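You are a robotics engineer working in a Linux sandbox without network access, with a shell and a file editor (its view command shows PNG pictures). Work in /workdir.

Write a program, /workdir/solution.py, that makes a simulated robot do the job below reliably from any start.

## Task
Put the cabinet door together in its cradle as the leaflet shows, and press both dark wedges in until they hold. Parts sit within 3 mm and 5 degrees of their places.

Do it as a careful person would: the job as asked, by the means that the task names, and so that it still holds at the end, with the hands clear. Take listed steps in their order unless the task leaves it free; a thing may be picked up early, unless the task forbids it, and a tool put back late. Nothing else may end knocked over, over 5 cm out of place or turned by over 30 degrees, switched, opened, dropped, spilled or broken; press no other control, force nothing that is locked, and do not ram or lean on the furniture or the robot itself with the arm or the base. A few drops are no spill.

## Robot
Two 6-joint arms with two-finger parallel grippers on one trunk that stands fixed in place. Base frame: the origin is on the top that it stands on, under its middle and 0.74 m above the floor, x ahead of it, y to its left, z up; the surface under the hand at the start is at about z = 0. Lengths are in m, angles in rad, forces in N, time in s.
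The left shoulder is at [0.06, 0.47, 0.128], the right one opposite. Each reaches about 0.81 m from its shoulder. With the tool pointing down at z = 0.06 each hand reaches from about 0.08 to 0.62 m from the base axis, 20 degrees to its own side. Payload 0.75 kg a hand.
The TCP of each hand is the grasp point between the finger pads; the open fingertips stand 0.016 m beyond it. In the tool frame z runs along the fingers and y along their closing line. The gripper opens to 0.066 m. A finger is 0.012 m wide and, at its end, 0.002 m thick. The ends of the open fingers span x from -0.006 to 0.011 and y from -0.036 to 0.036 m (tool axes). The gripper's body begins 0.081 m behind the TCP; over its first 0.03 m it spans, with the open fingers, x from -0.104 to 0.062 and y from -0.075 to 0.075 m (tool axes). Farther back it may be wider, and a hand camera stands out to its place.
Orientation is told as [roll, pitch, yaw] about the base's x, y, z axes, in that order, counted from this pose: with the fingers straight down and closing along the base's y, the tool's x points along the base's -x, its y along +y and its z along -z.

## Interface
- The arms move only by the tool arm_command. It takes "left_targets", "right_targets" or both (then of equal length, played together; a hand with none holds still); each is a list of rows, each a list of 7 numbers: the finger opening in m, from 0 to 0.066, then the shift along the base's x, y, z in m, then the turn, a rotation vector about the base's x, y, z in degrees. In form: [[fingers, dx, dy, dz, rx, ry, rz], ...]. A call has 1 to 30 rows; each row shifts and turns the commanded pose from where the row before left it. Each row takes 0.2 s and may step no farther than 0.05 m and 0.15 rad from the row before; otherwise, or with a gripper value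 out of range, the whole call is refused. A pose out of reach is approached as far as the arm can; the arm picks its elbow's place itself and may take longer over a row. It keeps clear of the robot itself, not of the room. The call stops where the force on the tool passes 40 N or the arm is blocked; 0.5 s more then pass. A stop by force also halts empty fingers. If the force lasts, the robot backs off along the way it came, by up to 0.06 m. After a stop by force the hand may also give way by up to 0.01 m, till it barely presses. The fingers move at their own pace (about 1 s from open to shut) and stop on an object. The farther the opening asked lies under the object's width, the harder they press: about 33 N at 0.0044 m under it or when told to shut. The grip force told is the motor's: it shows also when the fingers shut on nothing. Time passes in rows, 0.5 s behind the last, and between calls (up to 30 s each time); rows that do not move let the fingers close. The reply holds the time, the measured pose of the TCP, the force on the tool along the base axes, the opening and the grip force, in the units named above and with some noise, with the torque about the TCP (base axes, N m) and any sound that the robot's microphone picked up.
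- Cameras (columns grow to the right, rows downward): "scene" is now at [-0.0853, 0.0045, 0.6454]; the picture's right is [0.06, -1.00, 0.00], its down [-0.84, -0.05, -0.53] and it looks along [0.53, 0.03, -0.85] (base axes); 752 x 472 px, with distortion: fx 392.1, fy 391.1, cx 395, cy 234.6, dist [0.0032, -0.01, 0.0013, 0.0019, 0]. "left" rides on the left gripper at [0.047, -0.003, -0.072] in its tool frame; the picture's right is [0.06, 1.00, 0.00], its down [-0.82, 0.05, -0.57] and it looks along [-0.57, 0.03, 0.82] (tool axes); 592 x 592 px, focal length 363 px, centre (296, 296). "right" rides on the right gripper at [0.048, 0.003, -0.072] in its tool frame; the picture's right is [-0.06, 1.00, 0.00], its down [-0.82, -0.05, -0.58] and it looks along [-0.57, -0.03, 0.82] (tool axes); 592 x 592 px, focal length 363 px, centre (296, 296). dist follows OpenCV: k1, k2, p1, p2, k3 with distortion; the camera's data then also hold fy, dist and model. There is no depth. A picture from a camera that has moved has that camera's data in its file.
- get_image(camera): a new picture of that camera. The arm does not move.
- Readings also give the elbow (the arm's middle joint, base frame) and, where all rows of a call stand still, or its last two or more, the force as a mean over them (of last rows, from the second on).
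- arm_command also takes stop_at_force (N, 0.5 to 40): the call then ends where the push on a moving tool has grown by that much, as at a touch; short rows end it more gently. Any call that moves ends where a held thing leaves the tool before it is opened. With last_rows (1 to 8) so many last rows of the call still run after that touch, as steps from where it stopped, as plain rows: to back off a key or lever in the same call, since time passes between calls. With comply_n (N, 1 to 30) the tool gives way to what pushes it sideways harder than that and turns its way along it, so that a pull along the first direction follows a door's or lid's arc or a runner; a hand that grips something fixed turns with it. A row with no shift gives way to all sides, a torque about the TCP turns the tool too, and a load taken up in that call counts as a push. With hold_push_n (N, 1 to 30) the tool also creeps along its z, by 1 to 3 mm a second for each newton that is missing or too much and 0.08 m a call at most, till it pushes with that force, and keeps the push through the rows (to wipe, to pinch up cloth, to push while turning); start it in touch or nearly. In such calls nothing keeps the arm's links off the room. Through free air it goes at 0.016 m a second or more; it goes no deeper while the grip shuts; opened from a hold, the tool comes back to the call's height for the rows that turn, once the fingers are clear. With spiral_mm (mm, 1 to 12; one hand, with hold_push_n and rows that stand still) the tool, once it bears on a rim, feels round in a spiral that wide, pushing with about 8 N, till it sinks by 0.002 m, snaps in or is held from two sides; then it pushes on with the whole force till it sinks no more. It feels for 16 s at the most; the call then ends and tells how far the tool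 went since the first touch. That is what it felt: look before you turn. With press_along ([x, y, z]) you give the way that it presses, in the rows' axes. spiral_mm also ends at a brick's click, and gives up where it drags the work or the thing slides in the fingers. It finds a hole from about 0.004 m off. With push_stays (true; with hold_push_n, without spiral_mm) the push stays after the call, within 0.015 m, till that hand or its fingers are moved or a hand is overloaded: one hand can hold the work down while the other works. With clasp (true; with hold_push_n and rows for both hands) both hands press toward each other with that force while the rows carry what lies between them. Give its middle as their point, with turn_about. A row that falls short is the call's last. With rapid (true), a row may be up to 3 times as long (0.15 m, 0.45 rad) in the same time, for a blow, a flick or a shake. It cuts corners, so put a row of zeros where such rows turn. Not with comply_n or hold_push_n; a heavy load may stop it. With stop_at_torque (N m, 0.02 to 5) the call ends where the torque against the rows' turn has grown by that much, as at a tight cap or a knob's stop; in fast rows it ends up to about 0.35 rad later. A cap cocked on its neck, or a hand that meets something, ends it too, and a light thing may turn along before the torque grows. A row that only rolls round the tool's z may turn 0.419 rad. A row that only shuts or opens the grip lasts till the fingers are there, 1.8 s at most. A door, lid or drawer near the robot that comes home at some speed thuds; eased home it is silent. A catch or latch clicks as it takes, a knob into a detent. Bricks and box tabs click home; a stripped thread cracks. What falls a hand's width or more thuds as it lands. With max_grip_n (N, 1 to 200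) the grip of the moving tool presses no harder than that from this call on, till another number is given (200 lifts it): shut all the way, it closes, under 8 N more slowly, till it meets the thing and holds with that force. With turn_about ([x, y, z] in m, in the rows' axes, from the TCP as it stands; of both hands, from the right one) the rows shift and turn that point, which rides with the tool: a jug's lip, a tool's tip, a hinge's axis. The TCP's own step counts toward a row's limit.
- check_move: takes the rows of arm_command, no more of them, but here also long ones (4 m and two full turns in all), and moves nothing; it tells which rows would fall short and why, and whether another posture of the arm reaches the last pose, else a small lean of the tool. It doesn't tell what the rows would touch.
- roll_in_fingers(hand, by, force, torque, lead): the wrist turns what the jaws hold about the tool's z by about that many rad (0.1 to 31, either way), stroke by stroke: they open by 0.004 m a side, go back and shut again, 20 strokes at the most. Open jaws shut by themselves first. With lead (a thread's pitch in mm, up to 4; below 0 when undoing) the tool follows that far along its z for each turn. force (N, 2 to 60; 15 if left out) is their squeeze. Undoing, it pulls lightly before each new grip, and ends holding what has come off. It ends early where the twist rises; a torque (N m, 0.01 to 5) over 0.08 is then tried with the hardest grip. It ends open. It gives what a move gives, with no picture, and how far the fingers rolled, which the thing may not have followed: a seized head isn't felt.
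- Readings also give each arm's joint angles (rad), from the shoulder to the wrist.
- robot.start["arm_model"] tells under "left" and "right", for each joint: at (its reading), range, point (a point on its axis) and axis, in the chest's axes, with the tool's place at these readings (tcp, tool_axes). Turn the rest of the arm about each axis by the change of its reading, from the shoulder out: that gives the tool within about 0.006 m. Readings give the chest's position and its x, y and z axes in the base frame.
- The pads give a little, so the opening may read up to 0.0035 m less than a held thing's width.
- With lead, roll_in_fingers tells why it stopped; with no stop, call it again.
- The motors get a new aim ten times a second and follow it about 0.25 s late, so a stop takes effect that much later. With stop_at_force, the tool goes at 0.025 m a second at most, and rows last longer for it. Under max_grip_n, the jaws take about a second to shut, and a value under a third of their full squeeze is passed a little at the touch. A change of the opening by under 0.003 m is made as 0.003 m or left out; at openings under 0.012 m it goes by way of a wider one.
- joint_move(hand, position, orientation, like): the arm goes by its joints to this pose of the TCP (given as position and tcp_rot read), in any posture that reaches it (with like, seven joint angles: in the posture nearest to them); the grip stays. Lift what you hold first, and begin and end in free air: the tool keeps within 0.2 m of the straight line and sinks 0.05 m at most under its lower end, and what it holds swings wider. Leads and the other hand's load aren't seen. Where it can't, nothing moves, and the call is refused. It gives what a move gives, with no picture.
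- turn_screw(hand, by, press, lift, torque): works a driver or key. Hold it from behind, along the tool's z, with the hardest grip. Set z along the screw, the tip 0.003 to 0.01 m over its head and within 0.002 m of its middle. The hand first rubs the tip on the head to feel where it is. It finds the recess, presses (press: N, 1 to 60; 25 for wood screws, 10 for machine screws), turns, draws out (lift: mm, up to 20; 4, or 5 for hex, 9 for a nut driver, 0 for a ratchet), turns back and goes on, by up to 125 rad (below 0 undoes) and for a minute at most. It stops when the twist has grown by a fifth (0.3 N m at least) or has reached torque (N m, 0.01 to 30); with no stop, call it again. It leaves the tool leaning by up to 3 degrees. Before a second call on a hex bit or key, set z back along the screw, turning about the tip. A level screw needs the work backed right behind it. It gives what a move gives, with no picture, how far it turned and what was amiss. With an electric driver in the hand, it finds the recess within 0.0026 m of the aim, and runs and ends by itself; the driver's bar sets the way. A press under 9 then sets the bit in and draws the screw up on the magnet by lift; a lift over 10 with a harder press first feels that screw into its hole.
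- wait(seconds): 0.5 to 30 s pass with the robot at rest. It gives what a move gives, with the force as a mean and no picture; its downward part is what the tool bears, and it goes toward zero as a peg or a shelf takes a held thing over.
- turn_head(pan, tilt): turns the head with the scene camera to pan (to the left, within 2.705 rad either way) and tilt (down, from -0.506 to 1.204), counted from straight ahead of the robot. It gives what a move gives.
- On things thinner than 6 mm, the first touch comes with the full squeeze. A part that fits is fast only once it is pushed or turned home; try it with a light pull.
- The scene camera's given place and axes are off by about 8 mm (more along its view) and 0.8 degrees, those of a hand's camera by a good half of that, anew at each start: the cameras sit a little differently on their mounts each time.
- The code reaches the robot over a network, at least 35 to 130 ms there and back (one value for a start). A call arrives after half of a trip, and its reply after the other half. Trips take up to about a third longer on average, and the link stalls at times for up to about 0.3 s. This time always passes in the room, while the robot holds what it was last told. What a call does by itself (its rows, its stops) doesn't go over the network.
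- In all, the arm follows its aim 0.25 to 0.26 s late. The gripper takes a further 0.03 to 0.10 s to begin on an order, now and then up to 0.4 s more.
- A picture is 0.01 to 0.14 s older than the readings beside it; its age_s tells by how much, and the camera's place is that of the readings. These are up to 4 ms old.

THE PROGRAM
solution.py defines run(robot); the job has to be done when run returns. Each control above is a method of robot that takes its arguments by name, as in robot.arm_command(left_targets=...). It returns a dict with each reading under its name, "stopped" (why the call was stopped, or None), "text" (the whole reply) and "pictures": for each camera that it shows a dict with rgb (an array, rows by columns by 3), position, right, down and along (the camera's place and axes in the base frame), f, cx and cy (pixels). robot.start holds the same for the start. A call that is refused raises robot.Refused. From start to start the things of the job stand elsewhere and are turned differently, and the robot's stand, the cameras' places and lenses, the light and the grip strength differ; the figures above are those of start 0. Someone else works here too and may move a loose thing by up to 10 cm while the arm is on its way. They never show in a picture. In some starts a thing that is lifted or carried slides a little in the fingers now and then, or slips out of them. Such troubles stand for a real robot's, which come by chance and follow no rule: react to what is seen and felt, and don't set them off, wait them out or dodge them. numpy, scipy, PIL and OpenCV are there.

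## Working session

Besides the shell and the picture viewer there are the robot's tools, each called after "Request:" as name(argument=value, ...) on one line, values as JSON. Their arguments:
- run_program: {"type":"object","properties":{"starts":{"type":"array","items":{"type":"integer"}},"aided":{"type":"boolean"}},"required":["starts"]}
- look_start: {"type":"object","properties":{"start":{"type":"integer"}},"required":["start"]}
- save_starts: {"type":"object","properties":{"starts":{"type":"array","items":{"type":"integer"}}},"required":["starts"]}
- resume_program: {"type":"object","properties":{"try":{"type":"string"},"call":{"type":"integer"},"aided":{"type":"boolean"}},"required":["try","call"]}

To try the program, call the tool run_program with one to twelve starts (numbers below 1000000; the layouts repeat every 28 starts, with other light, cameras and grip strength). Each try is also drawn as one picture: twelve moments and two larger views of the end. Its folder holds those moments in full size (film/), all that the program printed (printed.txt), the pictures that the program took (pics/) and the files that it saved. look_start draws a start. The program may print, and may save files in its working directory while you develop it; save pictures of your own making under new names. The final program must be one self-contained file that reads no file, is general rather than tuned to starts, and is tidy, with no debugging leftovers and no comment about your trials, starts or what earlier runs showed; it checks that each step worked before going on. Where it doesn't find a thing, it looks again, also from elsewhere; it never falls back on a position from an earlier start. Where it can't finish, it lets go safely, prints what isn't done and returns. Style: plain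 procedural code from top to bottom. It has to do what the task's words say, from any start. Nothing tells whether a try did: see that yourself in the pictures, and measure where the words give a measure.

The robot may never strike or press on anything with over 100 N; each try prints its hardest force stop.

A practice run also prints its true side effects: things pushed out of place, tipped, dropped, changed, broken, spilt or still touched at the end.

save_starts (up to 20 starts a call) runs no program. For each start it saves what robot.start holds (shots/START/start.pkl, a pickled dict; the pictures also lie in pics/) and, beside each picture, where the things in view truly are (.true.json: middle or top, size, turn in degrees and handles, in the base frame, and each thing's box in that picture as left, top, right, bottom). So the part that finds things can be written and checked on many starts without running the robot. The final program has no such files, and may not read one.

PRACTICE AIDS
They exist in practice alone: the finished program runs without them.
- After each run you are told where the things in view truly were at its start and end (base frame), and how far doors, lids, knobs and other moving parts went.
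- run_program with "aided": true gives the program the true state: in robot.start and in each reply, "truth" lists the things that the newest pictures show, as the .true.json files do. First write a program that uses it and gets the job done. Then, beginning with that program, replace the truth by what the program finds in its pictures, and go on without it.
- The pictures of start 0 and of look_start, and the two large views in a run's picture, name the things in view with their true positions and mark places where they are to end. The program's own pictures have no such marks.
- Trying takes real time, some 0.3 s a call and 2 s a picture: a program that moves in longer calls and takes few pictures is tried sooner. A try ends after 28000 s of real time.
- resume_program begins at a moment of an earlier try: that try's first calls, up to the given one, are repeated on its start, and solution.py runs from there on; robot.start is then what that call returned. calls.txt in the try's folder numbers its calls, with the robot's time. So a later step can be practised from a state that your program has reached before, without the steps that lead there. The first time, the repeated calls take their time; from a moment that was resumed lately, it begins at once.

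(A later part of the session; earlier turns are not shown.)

```bash
cd /workdir; cat src/i_job.py
```

```text
# ---------------------------------------------------------------- putting parts in

def plan_put(job, arm):
    """The best seat for the part as it is held now, or None."""
    kind = job["things"][arm["held"]]["kind"]
    flips = np.array(SYMMETRIES[kind])
    plans = []
    for seat in seats_for(job, kind):
        index, joints, cost = seat_holds(job, arm, arm["held"], seat, flips @ inverse(arm["grip"]), arm["width"])
        plans += [{"cost": cost[k], "seat": seat, "flip": flips[index[k]], "joints": joints[k]}
                  for k in range(len(index))]
    return min(plans, key=lambda plan: plan["cost"] + 3 * length(plan["seat"][:3, 3] - SHOULDER[arm["hand"]])
               * (kind == "wedge"), default=None)


def watch(job, arm, name, frame, points, keep_off, earlier=()):
    """Takes the free hand to where its camera best adds to the scene camera and earlier views in placing a part."""
    body, others, marks = (SHAPES[job["things"][name]["kind"]], frame), bodies_of(job, name), jig_points(job)
    scene = {**job["scene lens"], "pose": job["scene"][0], "robot": arm_bodies(job["arms"][OTHER[arm["hand"]]])}
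    known = np.linalg.inv(spread_of(0.003, 0.03)) + sum(sharpness(view, body, others) for view in (scene, *earlier)) / 4
    points = apply(frame, points)
    carries = np.array([carried_to(frame[:3, 3], point)[:3] for point in points])

    def liking(view, joints):
        doubt = carries @ np.linalg.inv(known + sharpness(view, body, others)) @ np.swapaxes(carries, 1, 2)
        blur = np.einsum("nii,i->", doubt, [1, 1, 0.2]) / len(points) + 0.0002 ** 2
        return 0.5 * showing(view, marks, bodies_of(job)).mean() - 0.6 * np.log(blur)

    around = np.vstack([points + offset for offset in job["rng"].normal(size=(16, 3)) * [0.006, 0.008, 0.006]])
    for near in 0.4 * np.ptp(around, axis=0).max() + np.array([0.13, 0.22, 0.33]):
        views = look_at(job, arm, around + [0, 0, 0.012], (near, near + 0.11), liking, [name], keep_off)
        if views:
            break
    return views


def tips_of(thing):
    """How far each of the part's leading points is from its place in the door, along the seat's axes."""
    tips = np.array(FITS[thing["kind"]]["tips"])
    return apply(inverse(thing["seat"]) @ thing["pose"], tips) - tips


def height_of(thing):
    return tips_of(thing)[:, 2]


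def astray(thing):
    return np.abs(tips_of(thing)[:, :2]).max()


def line_up(job, arm, watcher, rim):
    """Brings the held part's leading points just over a rim that they have to pass."""
    thing = job["things"][arm["held"]]
    fit = FITS[thing["kind"]]
    for _ in range(4):
        if hand_room(job, arm, fit["release"], arm["width"]) < -0.001:
            raise RuntimeError(f"the {thing['kind']} has turned too far in the hand")
        settle(job, arm, thing["seat"] @ shift(z=rim + 0.004) @ inverse(arm["grip"]),
               apply(arm["grip"], fit["tips"]), (1, 1, 0.3))
        before = tips_of(thing)
        measure_held(job, arm, pictures(job, watcher["hand"], "scene"))
        if np.abs(before - tips_of(thing)).max() < 0.001:
            return


def wiggle(job, arm, thing, height, radius):
    """Moves the part round in small circles while it bears lightly on what has stopped it."""
    twist = radius / PITCH if thing["kind"] == "upper stile" else 0
    circles = [shift(radius * np.cos(angle) * (not twist or angle < 7), radius * np.sin(angle), height)
               @ turn(z=twist * np.cos(angle) * (angle > 7)) for angle in np.arange(17) * np.pi / 4]
    follow(job, arm, thing["seat"] @ np.array([*circles, shift(z=height)]) @ inverse(arm["grip"]))


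def lower(job, arm, thing, stop, radius):
    """Lowers the lined-up part to this height. Where it catches or is turned aside, it ends after a wiggle."""
    fit = FITS[thing["kind"]]
    height, stalls = height_of(thing).mean(), 0
    while height > stop + 0.001 and stalls < 3:
        near_rim = any(-0.006 < height - rim < 0.012 for rim in fit["rims"])
        aim = max(height - (0.005 if near_rim else 0.01), stop - 0.002)
        edge_toward(job, arm, thing["seat"] @ shift(z=aim) @ inverse(arm["grip"]), apply(arm["grip"], fit["tips"]),
                    (1, 1, 0.7), False)
        if height - height_of(thing).mean() < 0.3 * (height - aim) or astray(thing) > 0.004:
            if height > stop + 0.003:
                return wiggle(job, arm, thing, max(aim, height - 0.007), radius)
            stalls += 1
        height = height_of(thing).mean()


def pass_rim(job, arm, watcher, rim):
    """Takes a panel just past a rim. A corner that catches turns it in the hand; then it is lifted and set aside."""
    thing = job["things"][arm["held"]]
    for _ in range(5):
        lower(job, arm, thing, rim - 0.004, 0.0017)
        measure_held(job, arm, pictures(job, watcher["hand"], "scene"))
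        heights = height_of(thing)
        if heights.max() < rim - 0.001:
            return True
        line_up(job, arm, watcher, max(rim, heights.max()))
        arm["grip"] = arm["grip"] @ shift(y=np.clip(0.3 * (heights[1] - heights[0]), -0.0008, 0.0008))
    return False


def ease_in(job, arm, watcher):
    """Lowers the part to where it is checked, and looks at it after each catch. Gives True if it is in its slot."""
    thing = job["things"][arm["held"]]
    check, rims = FITS[thing["kind"]]["check"], FITS[thing["kind"]]["rims"]
    if thing["kind"] == "panel" and not all(pass_rim(job, arm, watcher, rim) for rim in rims[:2]):
        return False
    for radius in (0.0017, 0.0023, 0.0029, 0.0029, 0.0017):
        lower(job, arm, thing, check, radius)
        measure_held(job, arm, pictures(job, watcher["hand"], "scene"))
        if length(difference(thing["pose"], thing["seat"])[3:]) > 0.12 or astray(thing) > 0.008:
            break
        if height_of(thing).max() < check + 0.005:
            return True
        if height_of(thing).min() > rims[0] - 0.0015:
            line_up(job, arm, watcher, rims[0])
    return False


def hand_room(job, arm, height, opening):
    """The clearance that the arm would have with its part at this height over the seat."""
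    tool = job["things"][arm["held"]]["seat"] @ shift(z=height) @ inverse(arm["grip"])
    joints = postures(arm["hand"], tool, arm["errors"])[int(arm["joints"][4] < 0)]
    return room_for(arm, joints, bodies_of(job, arm["held"]), opening)[0] if np.isfinite(joints).all() else -1


def lowest_free(job, arm):
    """How low the held part can be taken before the hand comes too near the door."""
    height = FITS[job["things"][arm["held"]]["kind"]]["release"]
    while height > 0.005 and hand_room(job, arm, height - 0.002, arm["width"] + SLACK) > 0.003:
        height -= 0.002
    return height


def draw_out(job, arm):
    """Lifts the held part straight up if it stands in the door."""
    thing = job["things"][arm["held"]]
    corners = np.vstack(SHAPES[thing["kind"]]["solids"])
    for seat in seats_for(job, thing["kind"]):
        height = apply(thing["pose"], corners)[:, 2].min() - apply(seat, corners)[:, 2].min()
        rise = FITS[thing["kind"]]["rims"][0] + HOVER - height
        if length(thing["pose"][:2, 3] - seat[:2, 3]) < 0.02 and 0.008 < rise < 0.2:
            steer(job, arm, shift(z=rise) @ tool_of(arm))


def put(job, arm, plan):
    """Lines the held part up over its seat, lowers it in and lets go."""
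    name, watcher = arm["held"], job["arms"][OTHER[arm["hand"]]]
    thing, seat = job["things"][name], plan["seat"]
    fit = FITS[thing["kind"]]
    arm["grip"] = arm["grip"] @ plan["flip"]
    thing["seat"] = seat
    park(job, watcher)
    travel(job, arm, plan["joints"][-1])
    swept, views = [body for at in plan["joints"] for body in arm_bodies(arm, at)], []
    for _ in range(3):
        planned = thing["pose"]
        views = watch(job, watcher, name, planned, fit["tips"], swept, views)
        measure_held(job, arm, pictures(job, arm["hand"]), views + pictures(job, "scene"))
        check_unmoved(thing, planned, inverse(arm["grip"]), 2)
        line_up(job, arm, watcher, fit["rims"][0])
        if ease_in(job, arm, watcher):
            break
        draw_out(job, arm)
    else:
        arm["failed"].append(seat @ shift(z=fit["release"]) @ inverse(arm["grip"]))
        raise RuntimeError(f"the {thing['kind']} doesn't go in")
    thing["pose"] = seat @ shift(z=height_of(thing).mean())
    arm["grip"] = inverse(tool_of(arm)) @ thing["pose"]
    lower(job, arm, thing, lowest_free(job, arm), 0.0012)
    arm["held"] = None
    thing.update(state="placed", pushes=0, puts=thing["puts"] + 1, pose=seat @ shift(z=height_of(thing).mean() / 2))
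    set_fingers(job, arm, widest(arm, plan["joints"][:2], arm["width"], bodies_of(job, name)))
    back_off(job, arm)
    check_placed(job, name, pictures(job, *HANDS, "scene"))


def check_placed(job, name, views):
    """Measures how high a part stands in the door. One that has left its slot counts as loose again."""
    thing = job["things"][name]
    thing["pose"] = thing["seat"] @ shift(z=max(height_of(thing).mean(), 0))
    doubt = own_spread(thing["seat"], np.array([0.0005, 0.0007, 0.003]), np.array([0.015, 0.005, 0.005]))
    if refit(job, name, [[view for view in views if view.get("fitted")]], doubt) < 1:
        thing["misses"] += 1
        lose(job, name)
    if not in_slot(thing):
        thing["state"] = "loose"
        raise RuntimeError(f"the {thing['kind']} stands askew")


def push_home(job, name):
    """Presses on the top of a placed part, on the side that stands higher, with the shut fingertips."""
    thing = job["things"][name]
    fit = FITS[thing["kind"]]
    side = np.sign(fit["tips"][height_of(thing).argmax()][1])
    top = np.r_[0, fit["push"][0] * side, SHAPES[thing["kind"]]["high"][2]]
    thing["pushes"] += 1
    plan = cheapest(touches(job, name, pose(thing["seat"][:3, :3], apply(thing["pose"], top)), np.zeros(3), STEEP))
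    if not plan:
        raise RuntimeError(f"the {thing['kind']} can't be reached from above")
    arm, watcher = plan["arm"], job["arms"][OTHER[plan["arm"]["hand"]]]
    park(job, watcher)
    set_fingers(job, arm, 0)
    travel(job, arm, plan["joints"][0])
    swept = [body for at in plan["joints"] for body in arm_bodies(arm, at)]
    views = watch(job, watcher, name, thing["pose"], [top], swept)
    check_placed(job, name, views + pictures(job, arm["hand"], "scene"))
    touch, job["pressed"] = pose(thing["seat"][:3, :3], apply(thing["pose"], top)) @ plan["tool"], thing
    try:
        feel_down(job, arm, touch, height_of(thing).max() + 0.003)
        for share in (0.5, 0.7, 0.9, 1, 1, 0.3):
            if thing["kind"] == "wedge" and not thing["fast"]:
                top[1] -= 0.0008        # it only snaps fast if its head doesn't lean outward
            press(job, arm, thing["seat"] @ shift(*top) @ plan["tool"], fit["push"][1] * share)
    finally:
        steer(job, arm, shift(z=BACK_OFF) @ touch)
    if not thing["fast"]:
        thing["pose"] = shift(z=-height_of(thing).mean() / 2) @ thing["pose"]
        check_placed(job, name, pictures(job, *HANDS, "scene"))


def seated(thing):
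    """Whether the part is down in its seat, and a wedge also has snapped fast."""
    if thing["state"] != "placed" or thing["kind"] == "wedge":
        return thing["state"] == "placed" and thing["fast"] and height_of(thing).max() < 0.0035
    return height_of(thing).mean() < 0.0025 and height_of(thing).max() < 0.0035


# ---------------------------------------------------------------- the job

STEPS = [["rail 1", "rail 2", "rail 3"], ["panel 1", "panel 2"], ["upper stile"], ["wedge 1", "wedge 2"]]
PUSHES = 2              # on a part that stands proud, before it is taken out and put in anew
ROUNDS = 80             # of work on the door, of which about 22 are needed if nothing goes wrong
PATIENCE = 12           # how often the same trouble may come in a row


def lying_on(job, name):
    """The loose things that would be lifted along with this one."""
    thing = job["things"][name]
    points = apply(thing["pose"], SHAPES[thing["kind"]]["points"])
    lifted = np.vstack([points + [0, 0, lift] for lift in (0.008, 0.02, 0.035)])
    return [other for other, loose in job["things"].items()
            if other != name and loose["state"] == "loose" and loose["pose"][2, 3] > thing["pose"][2, 3] - 0.005
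            and loose["kind"] in RAILS and within(SHAPES["rail"], apply(inverse(loose["pose"]), lifted), -0.002).any()]


def hemmed_in(job, name):
    """Whether the growing door would keep the hands from taking this part well."""
    thing = job["things"][name]
    tools, widths, costs = GRASPS[thing["kind"]]
    around, least = bodies_of(job, *(other for other in LOOSE if other != "leaflet")), []
    for bodies in (around, around + door_to_come(job, thing["kind"])):
        found = [holds(arm, thing["pose"] @ tools, widths + SLACK, lift_for(thing), bodies)
                 for arm in job["arms"].values()]
        least.append(min((cost + costs[index]).min(initial=9) for index, _, cost in found))
    return least[1] > least[0] + 0.4


def in_the_way(job):
    """Whether the upper stile should be moved aside now, before the door grows beside it."""
    stile = job["things"]["upper stile"]
    return stile["moves"] < 2 and not lying_on(job, "upper stile") and hemmed_in(job, "upper stile")


def take_one(job, names):
    """Picks up one of the named parts: the uppermost first, and before others one that the door would hem in."""
    things = job["things"]
    order = sorted(names, key=lambda name: 0.01 * things[name]["misses"] + len(lying_on(job, name))
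                   - things[name]["pose"][2, 3] - 0.03 * (things[name]["kind"] in RAILS and hemmed_in(job, name)))
    for name in order:
        if things[name]["kind"] == "wedge" and (things[name]["tumbled"] or things[name]["misses"] > 1):
            read_taper(job, name)
        lying = things[name]["pose"][2, 3] < 0.025
        plan = not (lying and things[name]["misses"] > 2) and plan_pick(job, name)
        if plan:
            return pick(job, name, plan)
        plan = things[name]["kind"] == "wedge" and plan_tweeze(job, name)
        if plan:
            pick(job, name, plan)
            things[name]["tumbled"] = True
            return set_down(job, plan["arm"])
        plan = things[name]["misses"] < 5 and plan_scoop(job, name)
        if plan:
            return scoop(job, name, plan)
    drag(job, min(order, key=lambda name: things[name]["moves"] // 2))


def deliver(job, arm):
    """Puts the held part into the door, after handing it over where this hold won't do."""
    name, thing = arm["held"], job["things"][arm["held"]]
    thing["tries"] += 1
    if thing["tries"] > 7:
        let_go(job, arm)
    draw_out(job, arm)
    if thing["tries"] > 4:
        thing.update(kind=LOOSE.get(name, thing["kind"]), tumbled=True)
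        return set_down(job, arm)
    if thing["kind"] == "rail" or (thing["kind"] == "upper stile" and thing["tumbled"]):
        read_grooves(job, arm)
    for _ in range(5):
        taker = job["arms"][OTHER[arm["hand"]]]
        plan = plan_put(job, arm)
        if plan and plan["cost"] < HAND_OVER:
            return put(job, arm, plan)
        better = plan_hand_over(job, arm, good_grasps(job, taker, name))
        if plan and not better:
            return put(job, arm, plan)
        if not better and thing["kind"] != "wedge":
            better = plan_hand_over(job, arm, GRASPS[thing["kind"]])
        if not better:
            break
        hand_over(job, arm, better)
        arm = taker
    set_down(job, arm)
    raise RuntimeError(f"no hold was found with which the {thing['kind']} can be put in")


def plan_relay(job, name, waiting):
    """How to take a wedge on from its slot to the other one, where the next wedge would be hard to bring."""
    thing = job["things"][name]
    if thing["kind"] != "wedge" or thing["pushes"] or not waiting:
        return None
    taken, free, stock = (frame[:3, 3] for frame in (thing["seat"], seats_for(job, "wedge")[0],
                                                     job["things"][waiting[0]]["pose"]))
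    if length(free - stock) < length(taken - stock):
        return None
    onward = plan_pick(job, name, hands=[min(HANDS, key=lambda hand: length(SHOULDER[hand] - free))])
    direct = plan_pick(job, waiting[0])
    return onward if onward and not (direct and direct["cost"] < onward["cost"] + 0.4) else None


def unfinished(thing):
    """Whether there is still something to be tried with this part."""
    tried_all = thing["state"] == "placed" and thing["pushes"] >= PUSHES and thing["puts"] >= 4
    return not (seated(thing) or thing["fast"] or tried_all)


def build_door(job):
    """Does the next thing toward the finished door. Gives True once there is nothing more to do."""
    things = job["things"]
    holder = next((arm for arm in job["arms"].values() if arm["held"]), None)
    if not holder and any(thing["state"] == "lost" for thing in things.values()):
        check_loose(job)
    step = next((names for names in STEPS if any(unfinished(things[name]) for name in names)), [])
    proud = [name for name in step if things[name]["state"] == "placed" and unfinished(things[name])]
    waiting = [name for name in step if things[name]["state"] != "placed"]
    if holder and holder["held"] not in step:
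        set_down(job, holder)
    elif holder:
        deliver(job, holder)
    elif proud and things[proud[0]]["pushes"] >= PUSHES:
        things[proud[0]]["state"] = "loose"
    elif proud:
        relay = plan_relay(job, proud[0], waiting)
        if relay:
            park(job, job["arms"][OTHER[relay["arm"]["hand"]]])
            pick(job, proud[0], relay)
        else:
            push_home(job, proud[0])
    elif waiting:
        if check_loose(job):
            return False
        aside = things["upper stile"]["state"] == "loose" and "upper stile" not in step and in_the_way(job)
        plan = aside and plan_pick(job, "upper stile", onward=False)
        if plan:
            pick(job, "upper stile", plan)
        else:
            take_one(job, waiting)
    return not (holder or step) and not check_loose(job)


def clear_hands(job):
    for arm in job["arms"].values():
        if arm["held"]:
            draw_out(job, arm)
            set_down(job, arm)
    for arm in job["arms"].values():
        park(job, arm)
    return True


def recover(job):
    """Opens fingers that have shut on something by chance, measures a held part after a knock, bends a stiff arm."""
    for arm in job["arms"].values():
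        if not arm["held"] and arm["opening"] == 0 and arm["width"] > 0.003:
            set_fingers(job, arm, arm["width"] + 0.012)
        if arm.pop("knocked", False) and arm["held"]:
            measure_held(job, arm, *singly(job, "scene", arm["hand"]))
        if arm["joints"][2] < 0.35:
            bend_elbow(job, arm)


def persist(job, step, most):
    """Repeats a step until it tells that its work is done. Gives up if one trouble comes again and again."""
    troubles = []
    for _ in range(most):
        try:
            recover(job)
            if step(job):
                return True
            troubles = []
        except RuntimeError as trouble:
            print(f"Trouble: {trouble}.")
            troubles.append(str(trouble))
            if troubles[-PATIENCE:].count(troubles[-1]) == PATIENCE:
                break
    return False


def run(robot):
    job = begin(robot)
    if persist(job, find_jig, 5) and persist(job, survey, 5):
        persist(job, build_door, ROUNDS)
    clear = persist(job, clear_hands, 5)
    missing = [name for name in sum(STEPS, []) if name not in job["things"] or not seated(job["things"][name])]
    print(f"Not done: {', '.join(missing)}." if missing else "The door is together and both wedges hold.")
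    if not clear:
        print("Not done: taking the hands clear.")
```

```bash
cd /workdir; cat src/e_plan.py; cat dev/t203.py; cat dev/fdr.py | head -60; cat dev/lg.sh; ls runs/048_start244 | head -20
```

```text
# ---------------------------------------------------------------- room to move

# Balls that cover the arm, as x, y, z and radius in millimetres in each link's frame.
FINGER_BALLS = np.array([
    (3, 1, 15, 1.5), (7, 1, 15, 1.5), (0, 2.5, 8, 2.5), (9, 2.5, 8, 2.5), (-2, 4, 0, 3.7), (10, 4, 0, 3.7),
    (-5, 6, -10, 5.5), (12, 6, -10, 5.5), (-9, 8.5, -22, 7.5), (14, 8.5, -22, 7.5), (-13, 11, -35, 10),
    (16, 11, -35, 10), (-14, 14, -50, 13), (15, 14, -50, 13), (-10, 15, -66, 13), (10, 15, -66, 13)]) / 1000
PALM_BALLS = np.array(
    [(x, y, -88, 16) for x in (-10, 10) for y in (-64, -42, -20, 0, 20, 42, 64)]
    + [(51, 0, -82, 15), (32, 0, -85, 9), (-8, 0, -118, 32), (-60, 0, -125, 24), (-85, 2, -120, 30),
       (-108, 2, -112, 28)]) / 1000
LINK_BALLS = {1: np.array([(0, 0, z, 28) for z in (120, 165, 210, 255)] + [(20, 0, 300, 45)]) / 1000,
              2: np.array([(0, 0, z, r) for z, r in ((0, 52), (50, 50), (95, 40), (135, 28), (170, 28),
                                                     (205, 38), (245, 38))]) / 1000,
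              4: np.array([(0, 0, 0, 42), (0, 0, 40, 32)]) / 1000}
LEVERS = np.array([0.6, 0.6, 0.5, 0.25, 0.3, 0.15])
PARKED = np.array([0.0, -0.6, 1.6, 0.0, 1.9, 0.0])
ROOM = 0.022


def hand_balls(opening):
    finger = FINGER_BALLS + [0, opening / 2, 0, 0]
    return np.vstack([finger, finger * [1, -1, 1, 1], PALM_BALLS])


def gaps_to(bodies, centres, radii):
    """For each row of balls, their least distance from the bodies; at most about ROOM."""
    points, sizes = centres.reshape(-1, 3), np.broadcast_to(radii, centres.shape[:-1]).ravel()
    gaps = np.full(len(points), ROOM + 0.01)
    for shape, frame in bodies:
        local = (points - frame[:3, 3]) @ frame[:3, :3]
        near = np.nonzero(np.maximum(shape["low"] - local, local - shape["high"]).max(1) - sizes < gaps)[0]
        if len(near):
            local = local[near]
            outside = np.maximum(shape["boxes"][:, 0] - local[:, None], local[:, None] - shape["boxes"][:, 1])
            to_box = np.linalg.norm(np.maximum(outside, 0), axis=2) + np.minimum(outside.max(2), 0)
            planes = shape["planes"]
            to_planes = (np.tensordot(local, planes[..., :3], (1, 2)) + planes[..., 3]).max(2)
            gaps[near] = np.minimum(gaps[near], np.maximum(to_box, to_planes).min(1) - sizes[near])
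    return gaps.reshape(centres.shape[:-1]).min(-1)


def placed_balls(axes, origin, balls):
    return balls[:, :3] @ np.swapaxes(axes, -1, -2) + origin[..., None, :]


def room_for(arm, joints, bodies, opening, load=None, floor=0.0):
    """The least clearance of the arm and its load, from the bodies and from itself, in each posture."""
    axes, origins = links(arm["hand"], np.reshape(joints, (-1, 6)), arm["errors"])
    own = hand_balls(opening) if load is None else np.vstack([hand_balls(opening), load])
    hand = placed_balls(axes[5], origins[5], own)
    limbs = np.concatenate([placed_balls(axes[k], origins[k], balls) for k, balls in LINK_BALLS.items()], 1)
    sizes = np.vstack(list(LINK_BALLS.values()))[:, 3]
    outer, outer_sizes = np.concatenate([hand, limbs[:, 5:]], 1), np.r_[own[:, 3], sizes[5:]]
    trunk = POLE + [(SHAPES["head"], pose()), (SHAPES["foot"], pose())]
    inner = np.linalg.norm(hand[:, :, None] - limbs[:, None, :-2], axis=3) - own[:, 3, None] - sizes[:-2]
    return np.min([gaps_to(bodies + trunk, outer, outer_sizes), gaps_to(bodies, limbs[:, :5], sizes[:5]),
                   gaps_to([base_of(arm), (SHAPES["plinth"], base_of(arm)[1])], outer, outer_sizes + 0.012),
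                   (outer[..., 2] - outer_sizes).min(1) - floor, inner.min((1, 2)) + 0.015], 0)


def load_balls(shape, grip):
    points = apply(grip, np.vstack([shape["skin"][:70], shape["points"][::len(shape["points"]) // 40 + 1]]))
    return np.c_[points, np.full(len(points), 0.002)]


def outreach(joints):
    """How far the wrist is ahead of the waist's axis. Near that axis the robot may choose to swing the waist round."""
    return (UPPER_ARM[0] * np.cos(joints[..., 1]) + UPPER_ARM[2] * np.sin(joints[..., 1])
            + FOREARM * np.sin(joints[..., 1] + joints[..., 2]))


def route(start, goal, room, spare, rng):
    """Postures that lead from start to goal with room to spare, or None. room(postures) tells the clearance."""
    ends = np.array([start, goal])
    at_ends = np.minimum(room(ends), spare) - 0.002
    lowest = np.r_[LOWEST[:2], 0.75, LOWEST[3:]]        # the elbow stays well bent

    def passable(one, two):
        path = np.linspace(one, two, 2 + int(np.abs(two - one) @ LEVERS / 0.025))
        if outreach(path).min() < min(0.08, outreach(ends).min() - 0.001):
            return False
        need = np.minimum((at_ends + 3.6 * spare * np.abs(path[:, None] - ends) @ LEVERS).min(1), spare)
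        return all((room(path[part]) >= need[part]).all() for part in (np.s_[2::5], np.s_[:]) if len(path[part]))

    trees, path = [[(start, None)], [(goal, None)]], [start, goal] if passable(start, goal) else None
    for attempt in range(900):
        if path:
            break
        grown, other = trees[attempt % 2], trees[1 - attempt % 2]
        aim = rng.uniform(np.maximum(ends.min(0) - 0.9, lowest), np.minimum(ends.max(0) + 0.9, HIGHEST))
        if attempt % 6 < 2:
            aim = grown[rng.integers(len(grown))][0] - rng.uniform(0, 0.4, 6) * [0, 1, 1, 0, 0, 0]
        parent = min(grown, key=lambda node: length((node[0] - aim) * LEVERS))
        stride = min(1.0, rng.uniform(0.04, 0.3) / (length((aim - parent[0]) * LEVERS) + 1e-9))
        node = (np.clip(parent[0] + stride * (aim - parent[0]), np.minimum(lowest, parent[0]), HIGHEST), parent)
        if not passable(parent[0], node[0]):
            continue
        grown.append(node)
        twin = min(other, key=lambda near: length((near[0] - node[0]) * LEVERS))
        if passable(node[0], twin[0]):
            path = []
            for branch in (twin, node) if attempt % 2 else (node, twin):
                path.reverse()
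                while branch:
                    path.append(branch[0])
                    branch = branch[1]
    if not path:
        return None
    short, at = [], 0
    while at < len(path) - 1:
        at = next(k for k in range(len(path) - 1, at, -1) if k == at + 1 or passable(path[at], path[k]))
        short.append(path[at])
    return short


def strain(joints):
    """A cost for postures near a stretched or folded elbow, a straight wrist or a joint's end."""
    return (4 * np.maximum(np.abs(joints[..., 2] - 1.6) - 0.85, 0) + 4 * np.maximum(0.45 - np.abs(joints[..., 4]), 0)
            + 2 * np.maximum(0.25 - np.minimum(joints - LOWEST, HIGHEST - joints), 0).sum(-1)
            + 0.05 * np.abs(joints[..., 3]))


def reachable(arm, tools):
    """For chains of tool poses (chains, poses, 4, 4): which of them the arm can follow, its joints, their strain."""
    joints = postures(arm["hand"], tools, arm["errors"])
    smooth = (np.abs(np.diff(joints, axis=2)) < 0.9).all((2, 3)) & np.isfinite(joints).all((2, 3))
    smooth &= ((np.abs(joints[..., 4]) > 0.15) & (joints[..., 2] > 0.6) & (outreach(joints) > 0.08)).all(2)
    way, chain = np.nonzero(smooth)
    return chain, joints[way, chain], strain(joints[way, chain]).max(1, initial=0)


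# ---------------------------------------------------------------- grasps

PINCH = np.array([0.003, 0.0, 0.008])       # the middle of the pads, in the tool's frame
FINGERTIP = np.array([0.005, 0.0, 0.017])
BACK_OFF = 0.045
SLACK = 0.01            # how much wider than a part the fingers must be able to open

# Per kind: the axis that the fingers close along, the width there, and the places to pinch, in millimetres.
PINCHES = {
    "rail": [(0, 20, [(0, y, z) for y in (-12, 0, 12) for z in range(-48, 49, 16)]),
             (1, 45, [(x, 0, z) for x in (-4, 0, 4) for z in range(-48, 49, 16)]),
             (1, 27, [(x, 0, z) for x in (-1.5, 1.5) for z in (-76, 76)])],
    "panel": [(0, 16, [(0, y, z) for y in (-20, -10, 0, 10, 20) for z in range(-28, 29, 14)])],
    "upper stile": [(0, 20, [(0, y, z) for y in (-24, -12, 0, 12, 24) for z in (-12, 0, 8, 14, 18)]),
                    (2, 45, [(x, y, 0) for x in (-1, 1) for y in (-20, -8, 8, 20)])],
    "wedge": [(0, 7.4, [(0, y, z) for y in (-6, -3, 0, 3, 6) for z in (-14, 0, 8, 14, 17, 19)]),
              (1, 9.5, [(x, 0, z) for x in (-6.5, 0, 6.5) for z in (-12, 2, 14)])],
}
OFF_CENTRE = {"rail": 6, "panel": 15, "upper stile": 30, "wedge": 6}        # cost for each metre
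HALF_TURNS = [pose(), turn(z=np.pi), turn(y=np.pi), turn(x=np.pi)]
SYMMETRIES = {"rail": HALF_TURNS, "middle rail": HALF_TURNS, "end rail": HALF_TURNS[::2], "panel": HALF_TURNS,
              "upper stile": HALF_TURNS[:2], "wedge": HALF_TURNS[:2]}


def make_grasps(kind):
    """Tool poses in the part's frame that hold it, with their widths and a cost for an unsure hold."""
    tools, widths, costs = [], [], []
    shape = SHAPES[kind]
    for axis, width, pinches in PINCHES[kind]:
        closing, first = np.eye(3)[axis], np.eye(3)[(axis + 1) % 3]
        for pinch in np.array(pinches) / 1000:
            for angle in np.radians(np.arange(0, 360, 7.5 if kind == "wedge" else 15)):
                along = rotation(closing * angle) @ first
                shallow = max(0.0, 0.008 - np.delete(shape["high"] - np.abs(pinch), axis).min())
                for line in (closing, -closing):
                    axes = np.array([np.cross(line, along), line, along]).T
                    tools.append(pose(axes, pinch - axes @ PINCH))
                    widths.append(width / 1000)
                    costs.append(length(pinch[:2] if kind == "upper stile" else pinch)
                                 * OFF_CENTRE[kind] + 100 * shallow + (width == 27))
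    tools, widths, costs = np.array(tools), np.array(widths), np.array(costs)
    clear = np.zeros(len(tools), bool)
    for width in np.unique(widths):
        balls, these = hand_balls(width + SLACK), tools[widths == width]
        clear[widths == width] = gaps_to([(shape, pose())], placed_balls(these[:, :3, :3], these[:, :3, 3], balls),
                                         balls[:, 3]) > 0.0032
    return tools[clear], widths[clear], costs[clear]


GRASPS = {kind: make_grasps(kind) for kind in PINCHES}
GRASPS["end rail"] = GRASPS["middle rail"] = GRASPS["rail"]


def hands_apart(tools, width, tool, other_width):
    """Clearance between hands at these poses and one more hand, as the first come in and shut and it lets go."""
    gaps = []
    for back, slack, other_back, other_slack in ((BACK_OFF, 0.016, 0, 0), (0.02, 0.016, 0, 0), (0, 0.016, 0, 0),
                                                 (0, 0, 0, 0), (0, 0, 0, 0.012), (0, 0, 0.02, 0.012)):
        moved, balls = tools @ shift(z=-back), hand_balls(min(OPEN, width + slack))
        gaps.append(gaps_to(hand_bodies(tool @ shift(z=-other_back), other_width + other_slack),
                            placed_balls(moved[:, :3, :3], moved[:, :3, 3], balls), balls[:, 3]))
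    return np.min(gaps, 0)

exec(open('/workdir/dev/lib.py').read())
for a in sys.argv[1:]:
    run,n=a.split(',')
    job=pickle.load(open(f'runs/{run}/ck_{int(n):04d}.pkl','rb'))
    for name in('wedge 1','wedge 2'):
        t=job['things'][name]
        if t['state']!='loose' or t['pose'][2,3]>.02: continue
        job['floor']=0
        for arm in job['arms'].values(): arm['failed']=[]
        t0=time.time();p=plan_pick(job,name);q=plan_tweeze(job,name)
        print(a,name,t['pose'][:3,3],t['pose'][:3,2],'pick',p and round(p['cost'],1),'tweeze',q and (round(q['cost'],1),q['width']))
        for sh in(0,-.65,.65):
            d=plan_drag(job,name,sh);print('  drag',sh,d and (round(d['cost'],1),d['way'],d['tool'][:3,2],d['joints'][1].round(2)))
        print('  t',round(time.time()-t0))
# offline: chains of ideal drags for fallen wedges without a hold. python dev/fdr.py n seed
import sys;N,SEED=int(sys.argv[1]),int(sys.argv[2])
exec(open('/workdir/dev/fake.py').read().split("if __name__")[0])
cnt={}
def setup(st,name):
    R=Fake(st);job=begin(R);job['jig'],job['things']=layout(st);th=job['things'];job['floor']=0
    for t in th.values(): t.update(tries=0,misses=0,moves=0,pushes=0,puts=0,fast=False,tumbled=False)
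    for a in job['arms'].values(): R.q[a['hand']]=PARKED.copy();read_arm(a,R.reply());a['aim']=PARKED.copy()
    for n in sum(STEPS,[]):
        if n==name: break
        if n not in th: th[n]=dict(th['rail 1'])
        s=seats_for(job,th[n]['kind'])[0];th[n].update(pose=s,seat=s,state='placed',fast=True)
    return job
f=f'/workdir/v/tight{SEED}.pkl'
if not os.path.exists(f):
    rng=np.random.default_rng(SEED);cases=[]
    for it in range(N):
        st=int(rng.integers(28));name=['wedge 1','wedge 2'][it%2];job=setup(st,name);t=job['things'][name];shape=SHAPES['wedge'];home=t['pose'][:3,3].copy()
        while True:
            rest=[turn(y=np.pi/2),turn(y=-np.pi/2),turn(x=np.pi/2+.0624),turn(x=-np.pi/2-.0624)][rng.integers(4)]
            T=turn(z=rng.uniform(-np.pi,np.pi))@rest
            T[:3,3]=home+[.015,.02,0]+rng.normal(size=3)*.05;T[2,3]=-(T[2,:3]@np.vstack(shape['solids']).T).min()
            P=apply(T,shape['points']);g=gaps_to(bodies_of(job,name)+POLE+[base_of(a) for a in job['arms'].values()],P[None],np.zeros(len(P)))[0]
            if 0<g and P[:,1].min()>-.57: break
        t.update(pose=T)
        k='pick' if plan_pick(job,name) else 'tweeze' if plan_tweeze(job,name) else 'none';cnt[k]=cnt.get(k,0)+1
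        if k=='none': cases.append((st,name,T))
    pickle.dump(cases,open(f,'wb'));print(cnt);sys.exit()
for st,name,T in pickle.load(open(f,'rb')):
    job=setup(st,name);t=job['things'][name];t['pose']=T;L=inverse(job['jig'])@T;t0=time.time()
    s='%2d %s %s dir %3.0f:'%(st,job['jig'][:2,3],(L[:2,3]*1000).round(),np.degrees(np.arctan2(L[1,2],L[0,2]))%180);res='loop'
    for k in range(5):
        t['moves']+=1
        p=choose_drag(job,name) if 'choose_drag' in globals() else next(filter(None,(plan_drag(job,name,x) for x in(0,-.65,.65))),None)
        if not p: res='stuck';break
        t['pose']=shift(*p['way'])@t['pose'];s+=' %s'%(p['way'][:2]*1000).round().astype(int)
        if plan_pick(job,name) or plan_tweeze(job,name): res='out';break
    cnt[res]=cnt.get(res,0)+1;print(s,res,'%.0fs'%(time.time()-t0),flush=True)
print(cnt)
#!/bin/bash
# lg.sh RUN from to [all]
f=/workdir/runs/$1/log.txt
if [ -n "$4" ]; then awk -v a=$2 -v b=$3 '$1>=a && $1<=b' $f | cut -c1-210; else awk -v a=${2:-0} -v b=${3:-99999} '$1>=a && $1<=b' $f | grep -vE "^ *[0-9]+ +[0-9.]+ +(steer|snap|edge|settle|groove_c|close_on|deliver|check_placed|lower|REFUSED|-> [0-9.]+$)" | sed -E 's/^ *([0-9]+) +[0-9.]+ +/\1 /' | cut -c1-200; fi
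calls.txt
ck_0061.pkl
ck_0084.pkl
ck_0094.pkl
ck_0117.pkl
ck_0176.pkl
ck_0204.pkl
ck_0207.pkl
ck_0246.pkl
ck_0303.pkl
ck_0304.pkl
ck_0345.pkl
ck_0421.pkl
ck_0449.pkl
ck_0509.pkl
ck_0538.pkl
ck_0539.pkl
ck_0578.pkl
ck_0679.pkl
ck_0708.pkl
```

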